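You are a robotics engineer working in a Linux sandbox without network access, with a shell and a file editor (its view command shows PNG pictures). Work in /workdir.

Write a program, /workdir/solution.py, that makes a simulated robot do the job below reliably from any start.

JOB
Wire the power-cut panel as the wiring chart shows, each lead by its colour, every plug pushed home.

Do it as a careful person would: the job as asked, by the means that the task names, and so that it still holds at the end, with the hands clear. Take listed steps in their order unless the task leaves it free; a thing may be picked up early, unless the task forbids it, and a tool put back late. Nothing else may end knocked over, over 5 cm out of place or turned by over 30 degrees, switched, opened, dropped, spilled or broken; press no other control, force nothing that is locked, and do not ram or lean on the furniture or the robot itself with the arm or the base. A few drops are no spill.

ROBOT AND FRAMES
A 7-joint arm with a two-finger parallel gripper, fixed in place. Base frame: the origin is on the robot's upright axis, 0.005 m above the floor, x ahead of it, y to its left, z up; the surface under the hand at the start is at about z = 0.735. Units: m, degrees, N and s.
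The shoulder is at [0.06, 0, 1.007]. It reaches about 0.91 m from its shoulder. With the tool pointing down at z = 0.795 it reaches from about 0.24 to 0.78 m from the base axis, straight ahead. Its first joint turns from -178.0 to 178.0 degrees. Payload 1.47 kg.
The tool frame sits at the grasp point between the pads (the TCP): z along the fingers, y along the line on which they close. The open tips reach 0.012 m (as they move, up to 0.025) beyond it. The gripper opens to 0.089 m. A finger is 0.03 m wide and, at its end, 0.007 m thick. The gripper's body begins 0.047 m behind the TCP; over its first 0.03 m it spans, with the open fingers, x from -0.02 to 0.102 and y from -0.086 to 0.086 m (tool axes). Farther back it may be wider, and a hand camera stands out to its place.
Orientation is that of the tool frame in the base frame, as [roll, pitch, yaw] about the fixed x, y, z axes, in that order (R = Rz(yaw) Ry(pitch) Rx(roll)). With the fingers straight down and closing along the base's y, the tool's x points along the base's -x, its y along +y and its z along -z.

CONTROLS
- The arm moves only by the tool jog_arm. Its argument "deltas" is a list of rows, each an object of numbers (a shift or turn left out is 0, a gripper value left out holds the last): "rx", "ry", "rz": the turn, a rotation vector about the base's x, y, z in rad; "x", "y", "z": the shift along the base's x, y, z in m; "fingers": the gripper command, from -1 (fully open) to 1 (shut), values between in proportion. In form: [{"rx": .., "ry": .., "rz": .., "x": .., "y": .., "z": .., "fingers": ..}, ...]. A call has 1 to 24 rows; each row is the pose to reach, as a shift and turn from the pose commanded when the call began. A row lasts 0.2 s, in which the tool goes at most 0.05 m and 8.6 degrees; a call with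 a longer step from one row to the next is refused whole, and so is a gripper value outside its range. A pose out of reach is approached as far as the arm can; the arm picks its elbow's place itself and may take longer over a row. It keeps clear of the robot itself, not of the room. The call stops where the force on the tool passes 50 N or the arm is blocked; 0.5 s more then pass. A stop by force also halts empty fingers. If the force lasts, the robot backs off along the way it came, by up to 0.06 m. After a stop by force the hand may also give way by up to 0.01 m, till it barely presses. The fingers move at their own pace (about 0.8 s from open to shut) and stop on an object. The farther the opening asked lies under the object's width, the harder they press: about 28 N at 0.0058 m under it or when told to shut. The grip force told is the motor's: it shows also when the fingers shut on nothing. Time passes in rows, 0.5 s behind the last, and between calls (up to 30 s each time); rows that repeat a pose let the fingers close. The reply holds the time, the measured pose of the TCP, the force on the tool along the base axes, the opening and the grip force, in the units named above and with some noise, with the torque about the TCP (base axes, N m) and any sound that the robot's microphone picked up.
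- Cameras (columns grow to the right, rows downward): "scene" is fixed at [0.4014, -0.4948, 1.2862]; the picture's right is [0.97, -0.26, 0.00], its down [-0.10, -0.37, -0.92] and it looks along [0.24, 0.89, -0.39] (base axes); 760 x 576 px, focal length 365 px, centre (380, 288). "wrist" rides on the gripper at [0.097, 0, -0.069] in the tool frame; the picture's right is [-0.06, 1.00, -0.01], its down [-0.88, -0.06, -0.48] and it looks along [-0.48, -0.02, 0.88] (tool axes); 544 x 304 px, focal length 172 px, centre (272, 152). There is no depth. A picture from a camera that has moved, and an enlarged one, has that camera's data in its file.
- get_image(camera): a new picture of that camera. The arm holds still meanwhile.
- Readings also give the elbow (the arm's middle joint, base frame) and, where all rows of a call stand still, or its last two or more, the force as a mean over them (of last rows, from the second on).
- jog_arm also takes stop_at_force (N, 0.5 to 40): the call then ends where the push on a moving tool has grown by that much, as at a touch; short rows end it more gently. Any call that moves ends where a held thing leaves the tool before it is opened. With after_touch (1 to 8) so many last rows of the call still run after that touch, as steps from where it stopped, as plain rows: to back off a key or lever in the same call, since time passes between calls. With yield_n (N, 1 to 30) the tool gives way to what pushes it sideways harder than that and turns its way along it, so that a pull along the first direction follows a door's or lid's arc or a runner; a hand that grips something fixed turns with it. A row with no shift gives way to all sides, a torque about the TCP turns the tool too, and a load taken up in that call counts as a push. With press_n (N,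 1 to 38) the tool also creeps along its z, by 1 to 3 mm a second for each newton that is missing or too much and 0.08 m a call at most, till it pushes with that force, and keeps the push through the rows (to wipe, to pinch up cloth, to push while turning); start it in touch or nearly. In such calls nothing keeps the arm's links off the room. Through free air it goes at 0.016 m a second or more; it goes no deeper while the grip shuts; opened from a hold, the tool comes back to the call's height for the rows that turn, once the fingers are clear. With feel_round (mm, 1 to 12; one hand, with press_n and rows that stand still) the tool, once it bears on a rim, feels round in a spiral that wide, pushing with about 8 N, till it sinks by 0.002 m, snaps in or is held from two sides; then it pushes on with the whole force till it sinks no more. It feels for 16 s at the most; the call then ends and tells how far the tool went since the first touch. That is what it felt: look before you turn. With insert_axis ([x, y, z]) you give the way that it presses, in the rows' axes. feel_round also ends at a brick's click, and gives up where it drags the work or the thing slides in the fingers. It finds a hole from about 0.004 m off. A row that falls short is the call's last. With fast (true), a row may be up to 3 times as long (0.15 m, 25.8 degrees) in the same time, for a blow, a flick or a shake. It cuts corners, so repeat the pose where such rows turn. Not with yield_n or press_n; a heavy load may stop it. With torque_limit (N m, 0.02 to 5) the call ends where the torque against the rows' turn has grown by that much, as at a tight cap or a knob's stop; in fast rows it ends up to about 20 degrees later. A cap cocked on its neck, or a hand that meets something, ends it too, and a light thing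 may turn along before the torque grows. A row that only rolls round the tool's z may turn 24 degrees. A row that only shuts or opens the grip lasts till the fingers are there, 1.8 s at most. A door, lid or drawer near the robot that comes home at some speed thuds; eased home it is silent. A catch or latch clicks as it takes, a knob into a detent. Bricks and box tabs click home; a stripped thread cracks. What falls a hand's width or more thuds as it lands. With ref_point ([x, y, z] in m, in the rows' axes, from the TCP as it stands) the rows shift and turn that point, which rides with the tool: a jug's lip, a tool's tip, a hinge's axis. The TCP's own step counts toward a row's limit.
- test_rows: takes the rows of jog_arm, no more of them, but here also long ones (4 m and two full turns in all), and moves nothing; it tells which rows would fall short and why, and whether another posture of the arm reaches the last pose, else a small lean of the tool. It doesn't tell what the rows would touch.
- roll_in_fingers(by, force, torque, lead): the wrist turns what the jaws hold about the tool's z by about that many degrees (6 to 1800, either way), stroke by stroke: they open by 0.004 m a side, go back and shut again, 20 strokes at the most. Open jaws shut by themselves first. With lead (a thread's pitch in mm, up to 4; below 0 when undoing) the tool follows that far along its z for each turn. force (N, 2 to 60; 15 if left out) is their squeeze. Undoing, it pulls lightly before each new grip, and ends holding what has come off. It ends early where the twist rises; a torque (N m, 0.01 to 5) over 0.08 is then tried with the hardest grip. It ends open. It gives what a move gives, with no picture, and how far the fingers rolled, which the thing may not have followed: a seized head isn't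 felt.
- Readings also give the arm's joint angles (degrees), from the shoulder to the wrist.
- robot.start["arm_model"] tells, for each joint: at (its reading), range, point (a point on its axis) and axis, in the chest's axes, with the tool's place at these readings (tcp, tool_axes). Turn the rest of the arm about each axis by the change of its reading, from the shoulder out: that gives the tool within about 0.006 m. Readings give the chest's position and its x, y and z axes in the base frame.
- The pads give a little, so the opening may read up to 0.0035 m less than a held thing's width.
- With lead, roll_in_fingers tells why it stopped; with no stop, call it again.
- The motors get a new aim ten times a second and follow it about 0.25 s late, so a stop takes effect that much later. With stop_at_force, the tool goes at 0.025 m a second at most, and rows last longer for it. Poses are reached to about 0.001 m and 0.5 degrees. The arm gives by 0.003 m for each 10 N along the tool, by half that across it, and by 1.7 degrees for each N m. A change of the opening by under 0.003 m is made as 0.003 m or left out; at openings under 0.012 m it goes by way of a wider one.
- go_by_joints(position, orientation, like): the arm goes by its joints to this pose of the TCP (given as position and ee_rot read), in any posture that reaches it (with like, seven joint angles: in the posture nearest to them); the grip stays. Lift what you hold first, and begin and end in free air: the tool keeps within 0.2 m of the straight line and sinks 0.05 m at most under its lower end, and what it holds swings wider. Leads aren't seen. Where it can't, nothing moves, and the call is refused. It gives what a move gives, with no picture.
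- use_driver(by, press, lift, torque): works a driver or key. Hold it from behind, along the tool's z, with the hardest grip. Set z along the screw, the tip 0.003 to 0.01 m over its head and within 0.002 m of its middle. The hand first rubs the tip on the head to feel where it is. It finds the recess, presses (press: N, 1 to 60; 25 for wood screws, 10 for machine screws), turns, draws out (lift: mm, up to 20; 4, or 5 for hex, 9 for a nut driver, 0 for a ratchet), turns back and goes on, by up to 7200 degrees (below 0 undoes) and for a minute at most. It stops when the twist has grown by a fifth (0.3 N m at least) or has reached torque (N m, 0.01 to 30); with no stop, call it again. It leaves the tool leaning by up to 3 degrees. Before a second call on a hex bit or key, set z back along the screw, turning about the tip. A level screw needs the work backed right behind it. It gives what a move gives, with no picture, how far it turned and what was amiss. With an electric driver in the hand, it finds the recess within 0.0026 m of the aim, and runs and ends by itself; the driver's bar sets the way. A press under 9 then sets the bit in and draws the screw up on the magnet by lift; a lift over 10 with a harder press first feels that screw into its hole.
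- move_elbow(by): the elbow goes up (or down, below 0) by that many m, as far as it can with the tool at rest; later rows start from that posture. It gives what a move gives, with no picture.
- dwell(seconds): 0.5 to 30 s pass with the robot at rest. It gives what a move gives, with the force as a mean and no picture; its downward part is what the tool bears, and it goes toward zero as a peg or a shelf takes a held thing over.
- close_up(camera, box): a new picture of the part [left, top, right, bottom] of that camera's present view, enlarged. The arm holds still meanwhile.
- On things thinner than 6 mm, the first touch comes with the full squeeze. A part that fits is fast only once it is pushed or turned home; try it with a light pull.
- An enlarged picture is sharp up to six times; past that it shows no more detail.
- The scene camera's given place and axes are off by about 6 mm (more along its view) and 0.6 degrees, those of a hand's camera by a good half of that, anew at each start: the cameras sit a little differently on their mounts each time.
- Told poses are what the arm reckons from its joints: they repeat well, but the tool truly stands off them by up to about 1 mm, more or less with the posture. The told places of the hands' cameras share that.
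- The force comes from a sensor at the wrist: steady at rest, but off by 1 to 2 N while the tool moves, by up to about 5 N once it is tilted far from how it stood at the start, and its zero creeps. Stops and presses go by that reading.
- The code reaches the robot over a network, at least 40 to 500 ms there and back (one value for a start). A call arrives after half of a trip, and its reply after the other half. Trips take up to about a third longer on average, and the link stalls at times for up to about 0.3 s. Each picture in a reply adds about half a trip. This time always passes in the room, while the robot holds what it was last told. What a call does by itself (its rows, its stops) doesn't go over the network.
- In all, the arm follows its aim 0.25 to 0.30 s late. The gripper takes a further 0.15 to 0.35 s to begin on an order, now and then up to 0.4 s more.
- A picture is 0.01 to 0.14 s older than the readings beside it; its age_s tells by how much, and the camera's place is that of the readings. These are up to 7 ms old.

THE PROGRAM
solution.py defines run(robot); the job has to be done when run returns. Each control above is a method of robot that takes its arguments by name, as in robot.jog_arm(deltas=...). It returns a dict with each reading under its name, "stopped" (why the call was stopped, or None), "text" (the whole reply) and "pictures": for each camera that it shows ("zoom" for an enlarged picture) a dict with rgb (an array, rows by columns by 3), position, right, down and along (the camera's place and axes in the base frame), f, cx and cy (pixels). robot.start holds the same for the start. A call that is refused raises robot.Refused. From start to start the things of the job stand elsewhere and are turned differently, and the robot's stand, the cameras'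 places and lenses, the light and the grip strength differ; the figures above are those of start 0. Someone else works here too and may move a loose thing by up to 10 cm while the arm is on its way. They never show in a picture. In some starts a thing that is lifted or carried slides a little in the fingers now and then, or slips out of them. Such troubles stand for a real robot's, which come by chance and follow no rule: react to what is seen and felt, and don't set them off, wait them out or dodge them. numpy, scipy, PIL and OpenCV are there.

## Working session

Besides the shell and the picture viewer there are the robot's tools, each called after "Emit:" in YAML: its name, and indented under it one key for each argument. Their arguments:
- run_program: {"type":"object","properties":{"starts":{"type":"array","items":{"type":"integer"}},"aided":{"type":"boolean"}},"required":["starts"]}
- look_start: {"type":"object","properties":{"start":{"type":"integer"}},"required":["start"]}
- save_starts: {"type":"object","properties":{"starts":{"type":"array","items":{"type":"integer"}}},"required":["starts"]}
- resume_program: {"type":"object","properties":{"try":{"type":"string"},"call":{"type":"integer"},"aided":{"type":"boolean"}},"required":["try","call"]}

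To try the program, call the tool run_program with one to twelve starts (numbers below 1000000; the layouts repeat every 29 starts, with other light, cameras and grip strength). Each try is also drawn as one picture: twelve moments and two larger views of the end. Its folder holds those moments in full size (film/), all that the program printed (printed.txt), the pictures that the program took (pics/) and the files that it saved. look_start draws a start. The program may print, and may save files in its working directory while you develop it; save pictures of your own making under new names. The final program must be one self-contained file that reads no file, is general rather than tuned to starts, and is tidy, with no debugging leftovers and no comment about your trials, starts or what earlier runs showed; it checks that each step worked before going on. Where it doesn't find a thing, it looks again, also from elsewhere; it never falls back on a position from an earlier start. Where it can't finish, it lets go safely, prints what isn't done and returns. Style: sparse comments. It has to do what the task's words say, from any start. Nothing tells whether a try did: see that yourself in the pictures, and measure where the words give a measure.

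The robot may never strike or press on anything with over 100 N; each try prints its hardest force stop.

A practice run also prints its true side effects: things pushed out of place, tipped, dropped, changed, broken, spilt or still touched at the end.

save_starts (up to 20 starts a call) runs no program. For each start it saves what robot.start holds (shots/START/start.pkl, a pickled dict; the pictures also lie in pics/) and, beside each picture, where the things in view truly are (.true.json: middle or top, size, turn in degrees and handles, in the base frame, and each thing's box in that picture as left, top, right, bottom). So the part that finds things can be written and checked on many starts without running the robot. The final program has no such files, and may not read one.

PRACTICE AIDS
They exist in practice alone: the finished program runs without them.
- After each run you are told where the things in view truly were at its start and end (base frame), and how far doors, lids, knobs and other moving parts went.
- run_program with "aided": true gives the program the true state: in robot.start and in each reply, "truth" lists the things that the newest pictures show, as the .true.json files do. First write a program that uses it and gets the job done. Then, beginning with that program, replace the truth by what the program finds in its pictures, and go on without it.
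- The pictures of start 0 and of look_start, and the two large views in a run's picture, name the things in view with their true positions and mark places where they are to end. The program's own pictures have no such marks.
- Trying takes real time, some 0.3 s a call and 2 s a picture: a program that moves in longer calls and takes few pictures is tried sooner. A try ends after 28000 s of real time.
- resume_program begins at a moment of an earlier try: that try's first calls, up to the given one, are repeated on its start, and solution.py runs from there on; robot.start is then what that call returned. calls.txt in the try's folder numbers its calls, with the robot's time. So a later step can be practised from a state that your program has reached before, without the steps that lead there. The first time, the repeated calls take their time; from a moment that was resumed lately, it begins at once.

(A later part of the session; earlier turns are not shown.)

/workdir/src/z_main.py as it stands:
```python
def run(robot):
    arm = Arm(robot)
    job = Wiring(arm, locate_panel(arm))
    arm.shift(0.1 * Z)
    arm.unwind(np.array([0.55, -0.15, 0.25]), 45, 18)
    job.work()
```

View /workdir/pics/m1.png

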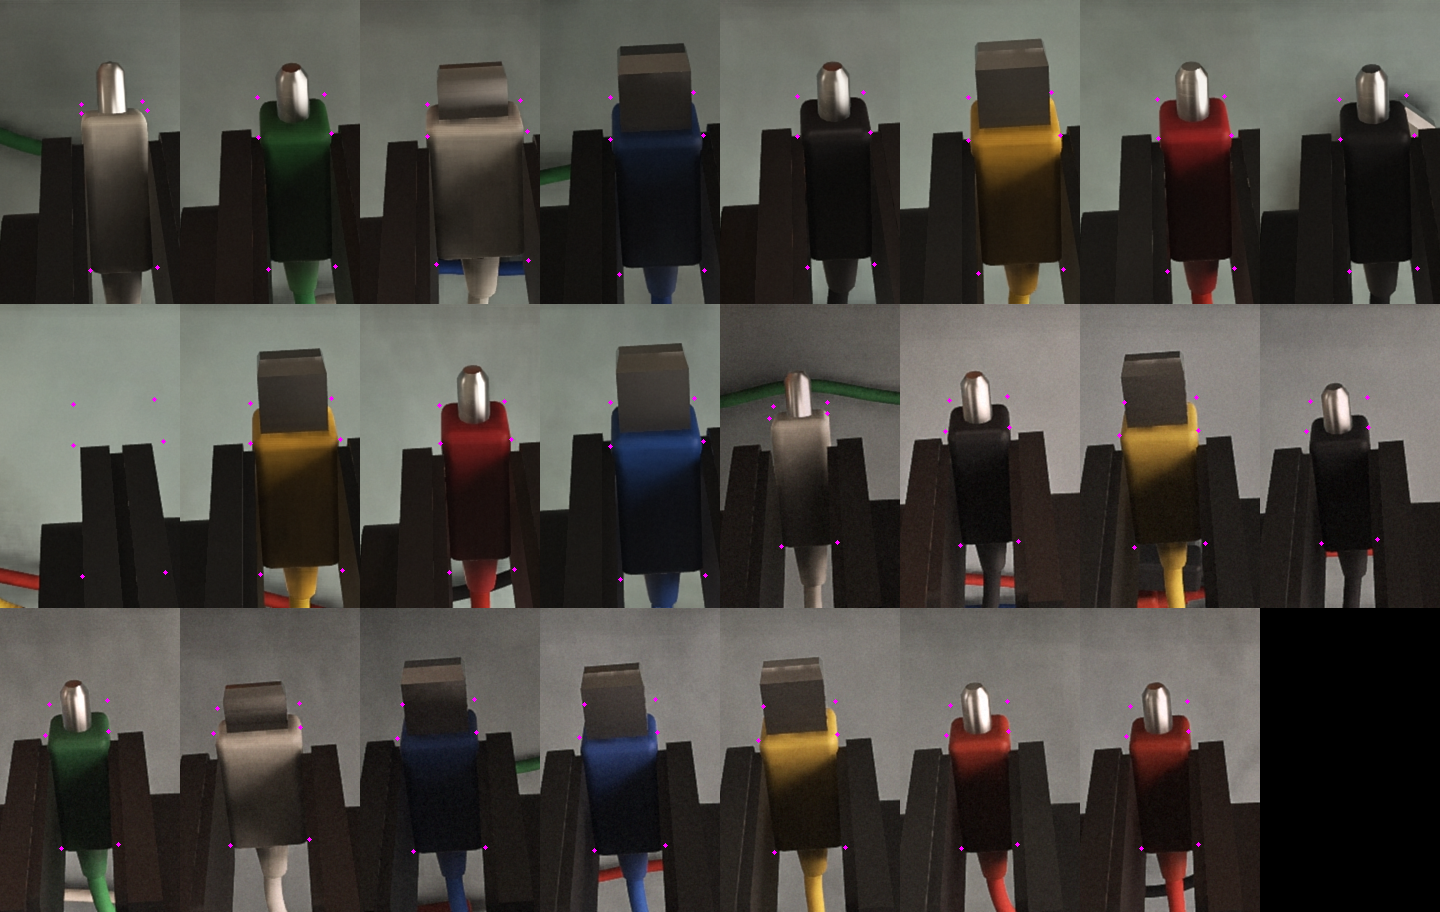

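```bash
cd /workdir && cat build.sh && wc -l src/*.py && cat src/a_base.py src/b_panel.py
```

```text
#!/bin/bash
cd /workdir; cat src/[a-y]_*.py > lib.py
if [ "$1" = dev ]; then cat lib.py src/z_main.py src/z_dev.py $2 > solution.py; else cat lib.py ${1:-src/z_main.py} > solution.py; fi
python -c "import solution"
  205 src/a_base.py
  212 src/b_panel.py
  118 src/c_leads.py
   41 src/d_hand.py
  268 src/e_job.py
   21 src/z_collect.py
   68 src/z_dev.py
   59 src/z_exp1.py
   43 src/z_exp2.py
    6 src/z_main.py
 1041 total
"""Wires the power-cut panel: six leads, each plug pushed home in the socket that the chart names.

Once the panel is found, all work is done in its frame: x along the row of sockets, y into the
devices, z up from the table, with the origin under the leftmost socket.
"""
from collections import namedtuple
from itertools import islice

import cv2
import numpy as np
from scipy import ndimage
from scipy.optimize import least_squares
from scipy.spatial.transform import Rotation

MM = 0.001
X, Y, Z = np.eye(3)
SURFACE = 0.735
FULL_OPENING = 0.0888

Kind = namedtuple("Kind", "width height tip rim")
BARREL = Kind(12 * MM, 12 * MM, 10 * MM, (7.2 * MM, 7.2 * MM))
LAN = Kind(15 * MM, 13 * MM, 13 * MM, (14 * MM, 10.2 * MM))
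USB = Kind(17 * MM, 10 * MM, 9 * MM, (14 * MM, 6.3 * MM))
BODY = 28 * MM

# The sockets from left to right, with their kind and nominal distance from the first.
SOCKETS = {
    "terminal POWER": (BARREL, 0.0), "terminal LAN": (LAN, 0.050),
    "router WAN": (LAN, 0.131), "router LAN 1": (LAN, 0.174), "router LAN 2": (LAN, 0.216),
    "router POWER": (BARREL, 0.259),
    "battery 9 V": (BARREL, 0.334), "battery 12 V": (BARREL, 0.377), "battery 24 V": (BARREL, 0.420),
    "battery USB": (USB, 0.463), "battery LIGHT": (BARREL, 0.506),
    "phone POWER": (BARREL, 0.592), "phone LAN": (LAN, 0.648),
}
CHART = {
    "red": ("terminal POWER", "battery 9 V"),
    "black": ("router POWER", "battery 12 V"),
    "yellow": ("terminal LAN", "router WAN"),
    "blue": ("router LAN 2", "phone LAN"),
    "white": ("battery USB", "phone POWER"),
    "green": ("battery LIGHT",),
}
SOCKET_HEIGHT = 0.0345
# The strip of table before the panel.
STRIP = np.array([[-0.075, -0.2], [0.88, -0.004]])


class GiveUp(Exception):
    pass


def heading(yaw):
    return np.array([np.cos(np.radians(yaw)), np.sin(np.radians(yaw)), 0.0])


def wrap(angle):
    return (angle + 180) % 360 - 180


def turned(yaw, pitch=0.0, roll=0.0):
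    """Axes whose x has this heading and rises by pitch."""
    return Rotation.from_euler("ZYX", [yaw, -pitch, roll], degrees=True).as_matrix()


def hand_axes(yaw, lean, roll=0.0):
    """Fingers down and leaning toward the heading, with the camera on that side."""
    return turned(yaw, 0, roll) @ turned(0, lean, 180)


def lattice(origin, across, columns, along, rows):
    return origin + columns[None, :, None] * across + rows[:, None, None] * along


class View:
    """A picture with its camera."""

    def __init__(self, picture):
        self.rgb = np.asarray(picture["rgb"], np.float32)
        self.pos = np.array(picture["position"], float)
        self.axes = Rotation.from_matrix(np.transpose([picture[k] for k in ("right", "down", "along")])).as_matrix()
        self.f = picture["f"]
        self.centre = np.array([picture["cx"], picture["cy"]]) - 0.5

    def correct(self, error):
        self.pos = self.pos + self.axes @ error[:3]
        self.axes = self.axes @ Rotation.from_rotvec(error[3:]).as_matrix()
        return self

    def reframe(self, origin, axes):
        self.pos, self.axes = axes.T @ (self.pos - origin), axes.T @ self.axes
        return self

    def project(self, points):
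        local = (points - self.pos) @ self.axes
        return self.centre + self.f * local[..., :2] / np.maximum(local[..., 2:], 1e-3)

    def sample(self, points, image=None):
        """The image at a 2-D array of points; NaN outside the picture."""
        pixels = np.clip(self.project(points), -9, 9999).astype(np.float32)
        return cv2.remap(self.rgb if image is None else image, pixels, None, cv2.INTER_LINEAR,
                         borderMode=cv2.BORDER_CONSTANT, borderValue=(np.nan,) * 4)


class Arm:
    """The robot's moves, readings and wrist pictures, in a frame of our choice."""

    def __init__(self, robot):
        self.robot = robot
        self.reply = robot.start
        self.origin, self.frame = np.zeros(3), np.eye(3)
        self.camera = View(robot.start["pictures"]["wrist"]).reframe(self.pos, self.axes)
        self.camera_error = np.zeros(6)
        self.reframe(SURFACE * Z)

    def reframe(self, origin, yaw=0.0):
        self.origin, self.frame = self.origin + self.frame @ origin, self.frame @ turned(yaw)

    @property
    def pos(self):
        return self.frame.T @ (self.reply["position"] - self.origin)

    @property
    def axes(self):
        return self.frame.T @ Rotation.from_euler("xyz", self.reply["ee_rot"], degrees=True).as_matrix()

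    @property
    def shoulder(self):
        return self.frame.T @ (self.reply["chest position"] + np.array(self.robot.start["arm_model"]["point"][0]) - self.origin)

    @property
    def force(self):
        return self.frame.T @ self.reply.get("mean force", self.reply["wrist_force"])

    @property
    def opening(self):
        return self.reply["opening"]

    @property
    def angles(self):
        """Yaw (-90 to 270, so that the wrist never winds past the robot), lean and roll."""
        yaw, roll, lean = Rotation.from_matrix(self.axes @ turned(0, 0, 180)).as_euler("ZXY", degrees=True)
        return np.array([90 + wrap(yaw - 90), -lean, roll])

    def jog(self, steps, opening=None, **options):
        """Runs rows given as (shift, turn) six-vectors; tells whether they ran to their end."""
        rows = []
        for step in steps:
            values = np.r_[self.frame @ step[:3], self.frame @ step[3:]]
            rows.append(dict(zip(("x", "y", "z", "rx", "ry", "rz"), map(float, values))))
            if opening is not None:
                rows[-1]["fingers"] = float(np.clip(1 - 2 * opening / FULL_OPENING, -1, 1))
        self.reply = self.robot.jog_arm(deltas=rows, **options)
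        return not self.reply["stopped"]

    def shift(self, by, step=0.03, settle=0, **options):
        count = int(np.clip(np.ceil(np.linalg.norm(by) / step), 1, 24 - settle))
        return self.jog([np.r_[by * min(1, (i + 1) / count), 0, 0, 0] for i in range(count + settle)], **options)

    def fingers(self, opening):
        self.shift(np.zeros(3), settle=4, opening=opening)

    def move(self, pos, yaw, lean, roll=0.0, step=0.04, settle=0, **options):
        start, angles = self.pos, self.angles
        swing = np.array([90 + wrap(yaw - 90), lean, roll]) - angles
        count = int(max(np.linalg.norm(pos - start) / step, np.linalg.norm(swing) / 7)) + 1
        parts = np.minimum(1, np.arange(1, count + settle + 1) / count)
        for chunk in np.array_split(parts, (len(parts) + 23) // 24):
            here, axes = self.pos, self.axes
            steps = [np.r_[start + part * (pos - start) - here,
                           Rotation.from_matrix(hand_axes(*(angles + part * swing)) @ axes.T).as_rotvec()]
                     for part in chunk]
            if not self.jog(steps, **options) or np.linalg.norm(here + steps[-1][:3] - self.pos) > 8 * MM:
                return False
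        return True

    def camera_to(self, pos, yaw, lean, **options):
        return self.move(pos - hand_axes(yaw, lean) @ self.camera.pos, yaw, lean, settle=1, **options)

    def unwind(self, pos, yaw, lean):
        """Goes to a pose in free air in the plain posture: elbow up, wrist near its middle."""
        target = self.origin + self.frame @ pos
        toward = target - self.reply["chest position"]
        orientation = Rotation.from_matrix(self.frame @ hand_axes(yaw, lean)).as_euler("xyz", degrees=True)
        posture = [float(np.degrees(np.arctan2(toward[1], toward[0]))), 0, 0, 110, 0, 50, 0]
        try:
            self.reply = self.robot.go_by_joints(position=target.tolist(), orientation=orientation.tolist(),
                                                 like=posture)
        except self.robot.Refused:
            self.move(pos, yaw, lean)

    def look(self, at=None, zoom=1.0):
        if at is None:
            picture = self.robot.get_image(camera="wrist")["pictures"]["wrist"]
        else:
            size = np.array(self.camera.rgb.shape[1::-1])
            half = size / (2 * zoom)
            middle = np.clip(self.camera.project(self.axes.T @ (at - self.pos)), half, size - half)
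            box = np.r_[middle - half, middle + half].tolist()
            picture = self.robot.close_up(camera="wrist", box=box)["pictures"]["zoom"]
        return View(picture).correct(self.camera_error).reframe(self.origin, self.frame)

    def zoom_for(self, span, distance):
        return float(np.clip(self.camera.rgb.shape[1] * distance / (span * self.camera.f), 1, 6))


# ---------------------------------------------------------------- the panel

def spot_panel(view, yaws):
    """Best match of the row white - black - warm-coloured - grey that faces the base: score, origin, yaw."""
    cell = 0.005
    red, least, grey = view.rgb[..., 0], view.rgb[..., 1:].min(2), view.rgb.mean(2)
    warm = np.clip(((red - least) / (red + 25) - 0.15) / 0.25, 0, 1) * (red > view.rgb[..., 1])
    image = np.dstack([warm, np.log(grey + 15)]).astype(np.float32)
    columns, rows = np.arange(-0.9, 0.9, cell), np.arange(0.25, 1.05, cell)
    best = (-1.0, None, None)
    for yaw in yaws:
        points = lattice(0.06 * Z, heading(yaw), columns, heading(yaw + 90), rows)
        top = view.sample(points, image)
        seen = np.isfinite(top[..., 0]).astype(np.float32)
        top = np.dstack([np.nan_to_num(top), seen])

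        def patch(x, y, length, depth):
            mean = cv2.blur(top, (int(length / cell) | 1, int(depth / cell) | 1), borderType=cv2.BORDER_CONSTANT)
            mean = np.roll(mean, (-round(y / cell), -round(x / cell)), (0, 1))
            return np.where(mean[..., 2:] > 0.5, mean[..., :2] / np.maximum(mean[..., 2:], 0.5), np.nan)

        terminal, router = patch(0.025, 0.04, 0.10, 0.07), patch(0.195, 0.05, 0.17, 0.09)
        battery, phone = patch(0.42, 0.05, 0.22, 0.10), patch(0.62, 0.05, 0.11, 0.09)
        around = (patch(0.42, -0.04, 0.22, 0.05) + np.nan_to_num(patch(0.42, 0.135, 0.22, 0.05))) / 2
        colour = battery[..., 0] - (router[..., 0] + phone[..., 0] + around[..., 0]) / 2
        shade = np.clip(terminal[..., 1] - router[..., 1], 0, 1.5)
        score = np.nan_to_num(colour * shade)
        if score.max() > best[0]:
            best = (score.max(), points.reshape(-1, 3)[score.argmax()] * [1, 1, 0], yaw)
    return best


def edge_heading(view, middle, yaw):
    """The heading near yaw along which the panel's long edges run."""
    def sharpness(angle):
        points = lattice(middle + 0.05 * Z, heading(angle), np.arange(-0.33, 0.33, 0.003),
                         heading(angle + 90), np.arange(-0.05, 0.1, 0.001))
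        return (np.nansum(np.diff(np.log(view.sample(points) + 15), axis=0), axis=1) ** 2).sum()

    return max(yaw + np.arange(-14, 14, 0.25), key=sharpness)


def panel_guesses(arm):
    """Rough places of the panel, each confirmed from above; the hand looks round if the first fails."""
    def views():
        yield View(arm.robot.start["pictures"]["scene"]).reframe(arm.origin, arm.frame)
        first = np.degrees(np.arctan2(*arm.robot.start["position"][1::-1]))
        for turn in (0, 40, 80, -40):
            arm.unwind(0.42 * heading(first + turn) + 0.33 * Z, first + turn, 15)
            yield arm.look()

    for view in views():
        score, origin, yaw = spot_panel(view, np.arange(-180, 180, 4.0))
        if score > 0.3:
            arm.unwind(origin + turned(yaw) @ [0.33, -0.12, 0.3], yaw + 90, 28)
            above = arm.look()
            _, origin, yaw = spot_panel(above, yaw + np.arange(-24, 24, 2.0))
            score, origin, yaw = spot_panel(above, [edge_heading(above, origin + 0.33 * heading(yaw), yaw)])
            if score > 0.5:
                yield origin, yaw


def scan_panel(arm):
    """Pictures of the print and the sockets, with the hand turned three ways."""
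    views = []
    stations = np.linspace(0.03, 0.62, 6)
    for yaw, lean, places in ((5, 22, stations), (90, 25, (0.46, 0.2)), (175, 3, stations)):
        for x in places:
            arm.camera_to(np.array([x, -0.13, 0.195]) + 0.055 * heading(yaw), yaw, lean, opening=0.014)
            views.append(arm.look(np.array([x, 0.012, 0.045]), arm.zoom_for(0.34, 0.16)))
    return views


def match_print(views):
    """Features on the devices' tops that two views share: the views' numbers and the rays in each."""
    cell, sift, found = 0.5 * MM, cv2.SIFT_create(contrastThreshold=0.02), []
    corner = np.array([-0.06, 0.075, 0.057])
    points = lattice(corner, X, np.arange(0, 0.78, cell), -Y, np.arange(0, 0.11, cell))
    for view in views:
        grey = view.sample(points).mean(2)
        inside = cv2.erode(np.isfinite(grey).astype(np.uint8), np.ones((15, 15)))
        keys, looks = sift.detectAndCompute(np.nan_to_num(grey).astype(np.uint8), inside)
        places = corner + (np.reshape([key.pt for key in keys], (-1, 2)) - 0.25) @ [X, -Y] * cell
        found.append((places, looks, (places - view.pos) @ view.axes))
    pairs, rays = [], []
    for i, (places, looks, ray) in enumerate(found):
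        for j, (places2, looks2, ray2) in enumerate(found[:i]):
            if min(len(places), len(places2)) < 2:
                continue
            good = [m for m, second in cv2.BFMatcher().knnMatch(looks, looks2, 2)
                    if m.distance < 0.7 * second.distance
                    and np.linalg.norm(places[m.queryIdx] - places2[m.trainIdx]) < 0.04]
            for m in sorted(good, key=lambda m: m.distance)[:40] if len(good) > 11 else []:
                pairs.append((i, j))
                rays.append((ray[m.queryIdx], ray2[m.trainIdx]))
    return np.array(pairs), np.array(rays)


def calibrate(views):
    """Finds how the camera truly sits on the hand and corrects the views. Gives that error and the print's points."""
    pairs, rays = match_print(views)
    if len(pairs) < 150:
        return None, None
    places, axes = np.array([v.pos for v in views]), np.array([v.axes for v in views])
    spread = np.r_[[4 * MM] * 3, [0.007] * 3, [0.25 * MM] * places.size]

    def meet(unknown):
        error = unknown * spread
        eyes = (places + axes @ error[:3] + error[6:].reshape(-1, 3))[pairs]
        lines = np.einsum("nkij,nkj->nki", (axes @ Rotation.from_rotvec(error[3:6]).as_matrix())[pairs], rays)
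        normal, base = np.cross(lines[:, 0], lines[:, 1]), eyes[:, 1] - eyes[:, 0]
        size = np.linalg.norm(normal, axis=1)
        reach = (np.cross(base, lines[:, 1]) * normal).sum(1) / size ** 2
        return (base * normal).sum(1) / size, eyes[:, 0] + reach[:, None] * lines[:, 0]

    unknown = np.zeros(len(spread))
    for noise in (3 * MM, 0.8 * MM, 0.25 * MM):
        unknown = least_squares(lambda u: np.r_[np.arctan(meet(u)[0] / noise), u], unknown, max_nfev=40).x
    error, (miss, points) = unknown * spread, meet(unknown)
    for view, sag in zip(views, error[6:].reshape(-1, 3)):
        view.correct(error[:6]).pos += sag
    return error[:6], points[abs(miss) < 0.3 * MM]


def rim_strength(face, kind, cell):
    """How much the face, a log-brightness picture, looks like a dark hole in a light rim on all four sides."""
    half = np.array(kind.rim) / 2
    x, z = np.meshgrid(*[np.arange(-n, n + 1) * cell for n in (half / cell).astype(int) + 5])
    if kind is BARREL:
        outside, upright = np.hypot(x, z) - half[0], abs(x) > abs(z)
    else:
        outside, upright = np.maximum(abs(x) - half[0], abs(z) - half[1]), abs(x) - half[0] > abs(z) - half[1]
    rim, hole = np.exp(-(outside / (0.45 * MM)) ** 2), np.exp(-((outside + 1.3 * MM) / (0.45 * MM)) ** 2)
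    sides = [upright & (x < 0), upright & (x > 0), ~upright & (z < 0), ~upright & (z > 0)]
    steps = [cv2.filter2D(face, -1, rim * side / rim[side].sum() - hole * side / hole[side].sum()) for side in sides]
    return np.prod(np.maximum(steps, 0), 0) ** 0.25


def nearest_point(eyes, through):
    """The point nearest to all these lines, and how far each passes from it."""
    lines = (through - eyes) / np.linalg.norm(through - eyes, axis=1)[:, None]
    across = np.eye(3) - lines[:, :, None] * lines[:, None]
    point = np.linalg.solve(across.sum(0), np.einsum("nij,nj->i", across, eyes))
    return point, np.linalg.norm(np.einsum("nij,nj->ni", across, point - eyes), axis=1)


def find_sockets(views, print_points):
    """Triangulates the sockets that at least two views show."""
    cell = 0.25 * MM
    top = np.median(print_points[print_points[:, 0] < 0.27, 2])
    front = np.percentile(print_points[print_points[:, 2] > top - 2 * MM, 1], 5) - 8 * MM
    points = lattice(np.array([0, front, top - 0.0185]), X, np.arange(-0.06, 0.72, cell), Z, np.arange(-0.016, 0.016, cell))
    maps = {kind: [] for kind in (BARREL, LAN, USB)}
    for view in views:
        face = np.log(view.sample(points).mean(2) + 20)
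        inside = cv2.erode(np.isfinite(face).astype(np.uint8), np.ones((49, 69)), borderValue=0)
        for kind in maps:
            maps[kind].append(inside * rim_strength(np.nan_to_num(face), kind, cell))
    xs = points[0, :, 0]
    along = {kind: ndimage.gaussian_filter1d(np.max(maps[kind], axis=(0, 1)) ** 2, 3 * MM / cell) for kind in maps}
    fits = [(shift, scale) for shift in np.arange(-0.04, 0.04, MM) for scale in np.arange(0.93, 1.07, 0.004)]
    shift, scale = max(fits, key=lambda f: sum(np.interp(f[0] + f[1] * x, xs, along[kind]) ** 0.5
                                               for kind, x in SOCKETS.values()))
    sockets = {}
    for name, (kind, x) in SOCKETS.items():
        window = abs(xs - shift - scale * x) < 0.012
        peaks = np.array([m[:, window].max() for m in maps[kind]])
        spots = np.array([points[:, window].reshape(-1, 3)[m[:, window].argmax()] for m in maps[kind]])
        use = list(np.flatnonzero(peaks > max(0.03, 0.3 * peaks.max())))
        while len(use) > 1 and name not in sockets:
            point, miss = nearest_point(np.array([views[i].pos for i in use]), spots[use])
            if miss.max() < 0.7 * MM:
                sockets[name] = point
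            use.pop(miss.argmax())
    return sockets


def fit_row(found):
    """All sockets on the straight row through those found: its origin, its yaw, and their places from there."""
    nominal = np.array([[1, SOCKETS[name][1]] for name in found])
    places = np.array(list(found.values()))
    line = least_squares(lambda u: (nominal @ u.reshape(2, 3) - places).ravel(),
                         np.linalg.lstsq(nominal, places, rcond=None)[0].ravel(), loss="cauchy", f_scale=0.3 * MM)
    origin, along = line.x.reshape(2, 3)
    yaw = np.degrees(np.arctan2(along[1], along[0]))
    sockets = {}
    for name, (_, x) in SOCKETS.items():
        sockets[name] = x * along @ turned(yaw)
        off = (found.get(name, origin + x * along) - origin) @ turned(yaw) - sockets[name]
        if np.linalg.norm(off[1:]) < MM:
            sockets[name] += off[0] * X
    return origin, yaw, sockets


def locate_panel(arm):
    """Puts the arm in the panel's frame and gives the places of the sockets."""
    for origin, yaw in panel_guesses(arm):
        room = arm.origin, arm.frame
        arm.reframe(origin, yaw)
        views = scan_panel(arm)
        error, print_points = calibrate(views)
        found = {} if error is None else find_sockets(views, print_points)
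        if len(found) > len(SOCKETS) / 2:
            origin, yaw, sockets = fit_row(found)
            arm.camera_error = error
            arm.reframe(origin - SOCKET_HEIGHT * Z, yaw)
            return {name: place + SOCKET_HEIGHT * Z for name, place in sockets.items()}
        arm.shift(0.15 * Z)
        arm.origin, arm.frame = room
    raise GiveUp("the panel was not found")
```

```bash
cd /workdir && cat src/c_leads.py src/d_hand.py
```

```text
# ---------------------------------------------------------------- the leads

Plug = namedtuple("Plug", "colour pos yaw width score")
# Each colour against the table: its hue, the hue's leeway, and its strength.
TINTS = {"red": (6, 25, 0.65), "yellow": (48, 25, 0.65), "green": (125, 40, 0.3), "blue": (-137, 40, 0.4)}


def ramp(value, low, high):
    return np.clip((value - low) / (high - low), 0, 1)


def on_table(points, margin=0.0):
    return ((points[..., :2] > STRIP[0] + margin) & (points[..., :2] < STRIP[1] - margin)).all(-1)


def colour_masks(contrast):
    """How much each pixel looks like each lead, from 0 to 1."""
    def scaled(amount, strength, low, high):
        return ramp(amount / np.maximum(strength, ndimage.maximum_filter(cv2.blur(amount, (7, 7)), 21)), low, high)

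    light = contrast.mean(2)
    chroma = contrast @ np.exp(2j * np.pi * np.arange(3) / 3)
    plain = ramp(abs(chroma), 0.32, 0.22)
    masks = {"white": plain * ramp(light, 0.05, 0.22), "black": scaled(-plain * light, 0.85, 0.58, 0.82)}
    for colour, (hue, leeway, strength) in TINTS.items():
        off = abs(wrap(np.angle(chroma, deg=True) - hue))
        masks[colour] = scaled(abs(chroma) * ramp(off, leeway, 0.65 * leeway), strength, 0.35, 0.8)
    return masks


def against_table(view, points):
    """The view's log ratio to the bare table, whose shading is followed smoothly."""
    log = np.log(view.sample(points) + 12)
    coarse, where = np.nan_to_num(log[::4, ::4]), points[::4, ::4]
    bare = coarse.any(2) & on_table(where)
    if not bare.any():
        return np.zeros_like(log)
    table = np.median(coarse[bare], 0)
    for _ in range(3):
        weight = (bare * np.exp(-((coarse - table) ** 2).sum(2) / 0.04))[..., None]
        table = table + (ndimage.gaussian_filter(weight * (coarse - table), (2.5, 9, 0))
                         / (ndimage.gaussian_filter(weight, (2.5, 9, 0)) + 0.01))
    return np.nan_to_num(log - cv2.resize(table, log.shape[1::-1]))


class TableMap:
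    """The leads in a part of the table, seen from above, a millimetre to the cell."""

    def __init__(self, views, low, high):
        self.corner = np.array([low[0], low[1], 8 * MM])
        points = lattice(self.corner, X, np.arange(0, high[0] - low[0], MM), Y, np.arange(0, high[1] - low[1], MM))
        offsets = abs(np.array([points[0, :, 0] - view.pos[0] for view in views]))
        contrast = np.zeros(points.shape)
        for view, offset in zip(views, offsets):
            own = offset == offsets.min(0)
            wider = ndimage.maximum_filter1d(own, 61)
            contrast[:, own] = against_table(view, points[:, wider])[:, own[wider]]
        contrast[points[..., 1] > -2 * MM] = 0
        self.points, self.contrast = points, contrast
        self.bare = cv2.blur(ramp(np.linalg.norm(contrast, axis=2), 0.5, 0.25), (41, 41))
        self.masks = {colour: cv2.GaussianBlur(mask, None, 0.7) for colour, mask in colour_masks(contrast).items()}

    def read(self, mask, poses, along, across):
        """The mask at points given along and across each of the poses (x, y, yaw)."""
        poses = np.reshape(poses, (-1, 3))
        spots = (poses[:, :1] + 1j * poses[:, 1:2] - complex(*self.corner[:2])
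                 + np.exp(1j * np.radians(poses[:, 2:])) * np.add.outer(along, 1j * np.array(across)).ravel()) / MM
        values = ndimage.map_coordinates(mask, [spots.imag, spots.real], order=1)
        return values.reshape(len(poses), len(along), len(across))

    def likeness(self, colour, poses, width):
        """How well a plug's body, with the cord behind it, fits at each pose."""
        def mean(along, across):
            return self.read(self.masks[colour], poses, np.multiply(along, MM), np.multiply(across, MM)).mean((1, 2))

        length, cord = np.linspace(-12, 12, 7), np.arange(18, 32, 4)
        inner, outer = width / 2 / MM - 1.5, width / 2 / MM + 1.5
        corners = [-inner, inner]
        signs = [mean(length, [inner]) - mean(length, [outer]), mean(length, [-inner]) - mean(length, [-outer]),
                 mean([12.5], corners) - mean([16], corners), mean([-12.5], corners) - mean([-16], corners),
                 mean(-cord, [0]) - mean(cord, [0]), ramp(self.read(self.bare, poses, [0], [0]).ravel(), 0.05, 0.3)]
        return np.prod(np.maximum(signs, 0.01), 0) ** 0.2

    def fit(self, colour, pose, width):
        for size in (2, 1, 1, 0.5, 0.25):
            poses = pose + size * np.mgrid[-1:2, -1:2, -1:2].reshape(3, -1).T * [MM, MM, 3]
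            scores = self.likeness(colour, poses, width)
            pose = poses[scores.argmax()]
        return Plug(colour, np.r_[pose[:2], 0], 90 + wrap(pose[2] - 90), width, scores.max())

    def plugs(self, colour):
        """The plugs of a colour, the clearest first."""
        mask = self.masks[colour]
        spots = self.points[::2, ::2][(cv2.blur(mask, (9, 9)) - cv2.blur(mask, (35, 35)))[::2, ::2] > 0.25]
        poses = np.array([(x, y, yaw) for x, y, _ in spots for yaw in range(0, 360, 12)]).reshape(-1, 3)
        widths = {SOCKETS[socket][0].width for socket in CHART[colour]}
        scores = np.max([self.likeness(colour, poses, width) for width in widths], 0)
        found = []
        while len(found) < 5 and (scores > 0.25).any():
            pose = poses[scores.argmax()]
            found.append(max((self.fit(colour, pose, width) for width in widths), key=lambda plug: plug.score))
            scores[np.linalg.norm(poses[:, :2] - pose[:2], axis=1) < 0.02] = 0
        return sorted((plug for plug in found if plug.score > 0.45), key=lambda plug: -plug.score)

    def cord(self, colour):
        """Poses along the middle of a cord where it runs straight, and how crowded each is by other leads."""
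        mask, length = self.masks[colour], np.arange(-16, 17, 4) * MM
        ridge = cv2.GaussianBlur(mask, None, 1.2) - cv2.GaussianBlur(mask, None, 4)
        spots = self.points[(ridge > 0.2) & (ridge > 0.85 * ndimage.maximum_filter(ridge, 3)) & on_table(self.points)]
        poses = np.array([(x, y, yaw) for x, y, _ in spots for yaw in range(0, 180, 6)]).reshape(-1, 3)
        scores = (self.read(mask, poses, length, [-5 * MM, 0, 5 * MM]).mean(1) @ [-1, 1, -1]).reshape(-1, 30)
        best = poses.reshape(-1, 30, 3)[np.arange(len(scores)), scores.argmax(1)]
        return best[scores.max(1) > 0.55]

    def others(self, colour):
        return cv2.blur(sum(mask for name, mask in self.masks.items() if name != colour), (3, 3))


# ---------------------------------------------------------------- room for the hand

Grip = namedtuple("Grip", "pos yaw lean roll opening")
LEANS = (8, 14, 20, 26, 32)


def grip_at(spot, yaw, lean, opening, roll=0.0):
    """The hand over a spot, with its lowest corner at the spot's height and the fingers' toe 12 mm ahead."""
    axes = hand_axes(yaw, lean, roll)
    tips = spot + (0.012 - 0.015 * np.cos(np.radians(lean))) * heading(yaw)
    tips += abs(axes[2]) @ [0.015, opening / 2 + 0.007, 0] * Z
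    return Grip(tips - 0.025 * axes[:, 2], 90 + wrap(yaw - 90), lean, roll, opening)


def block(low, high):
    """Points that fill a box."""
    spans = [np.linspace(a, b, int(np.ceil((b - a) / 0.008)) + 1) for a, b in zip(low, high)]
    return np.stack(np.meshgrid(*spans), -1).reshape(-1, 3)


# The board's edge, the faces of the devices, the handset, and the lamp.
PANEL = np.vstack([block((-0.055, -0.002, 0), (0.805, -0.002, 0.015)), block((-0.037, 0, 0.015), (0.285, 0, 0.052)),
                   block((0.305, 0, 0.015), (0.535, 0, 0.064)), block((0.56, 0, 0.015), (0.68, 0, 0.055)),
                   block((0.56, 0.06, 0.085), (0.68, 0.06, 0.085)), block((0.735, 0.022, 0.09), (0.79, 0.05, 0.12))])


def hand_fits(grip, obstacles, margin=2 * MM):
    ahead, aside, down = ((obstacles - grip.pos) @ hand_axes(*grip[1:4])).T
    up = (0.025 - down) / MM
    side = grip.opening / 2 + MM * np.interp(up, [6, 7, 40, 50, 57, 70], [7, 15, 15, 24, 34, 41])
    front = np.where(up < 68, 0.015, 0.115)
    return not ((up > -1) & (abs(aside) < side + margin) & (ahead > -0.015 - margin) & (ahead < front + margin)).any()


def in_reach(arm, grip):
    shoulder = arm.shoulder - grip.pos
    x, y, z = shoulder @ hand_axes(*grip[1:4])
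    outward = np.degrees(np.arctan2(-shoulder[1], -shoulder[0]))
    return np.hypot(z + 0.247, np.hypot(x, y) - 0.076) < 0.632 and abs(grip.yaw - outward) < 160
```

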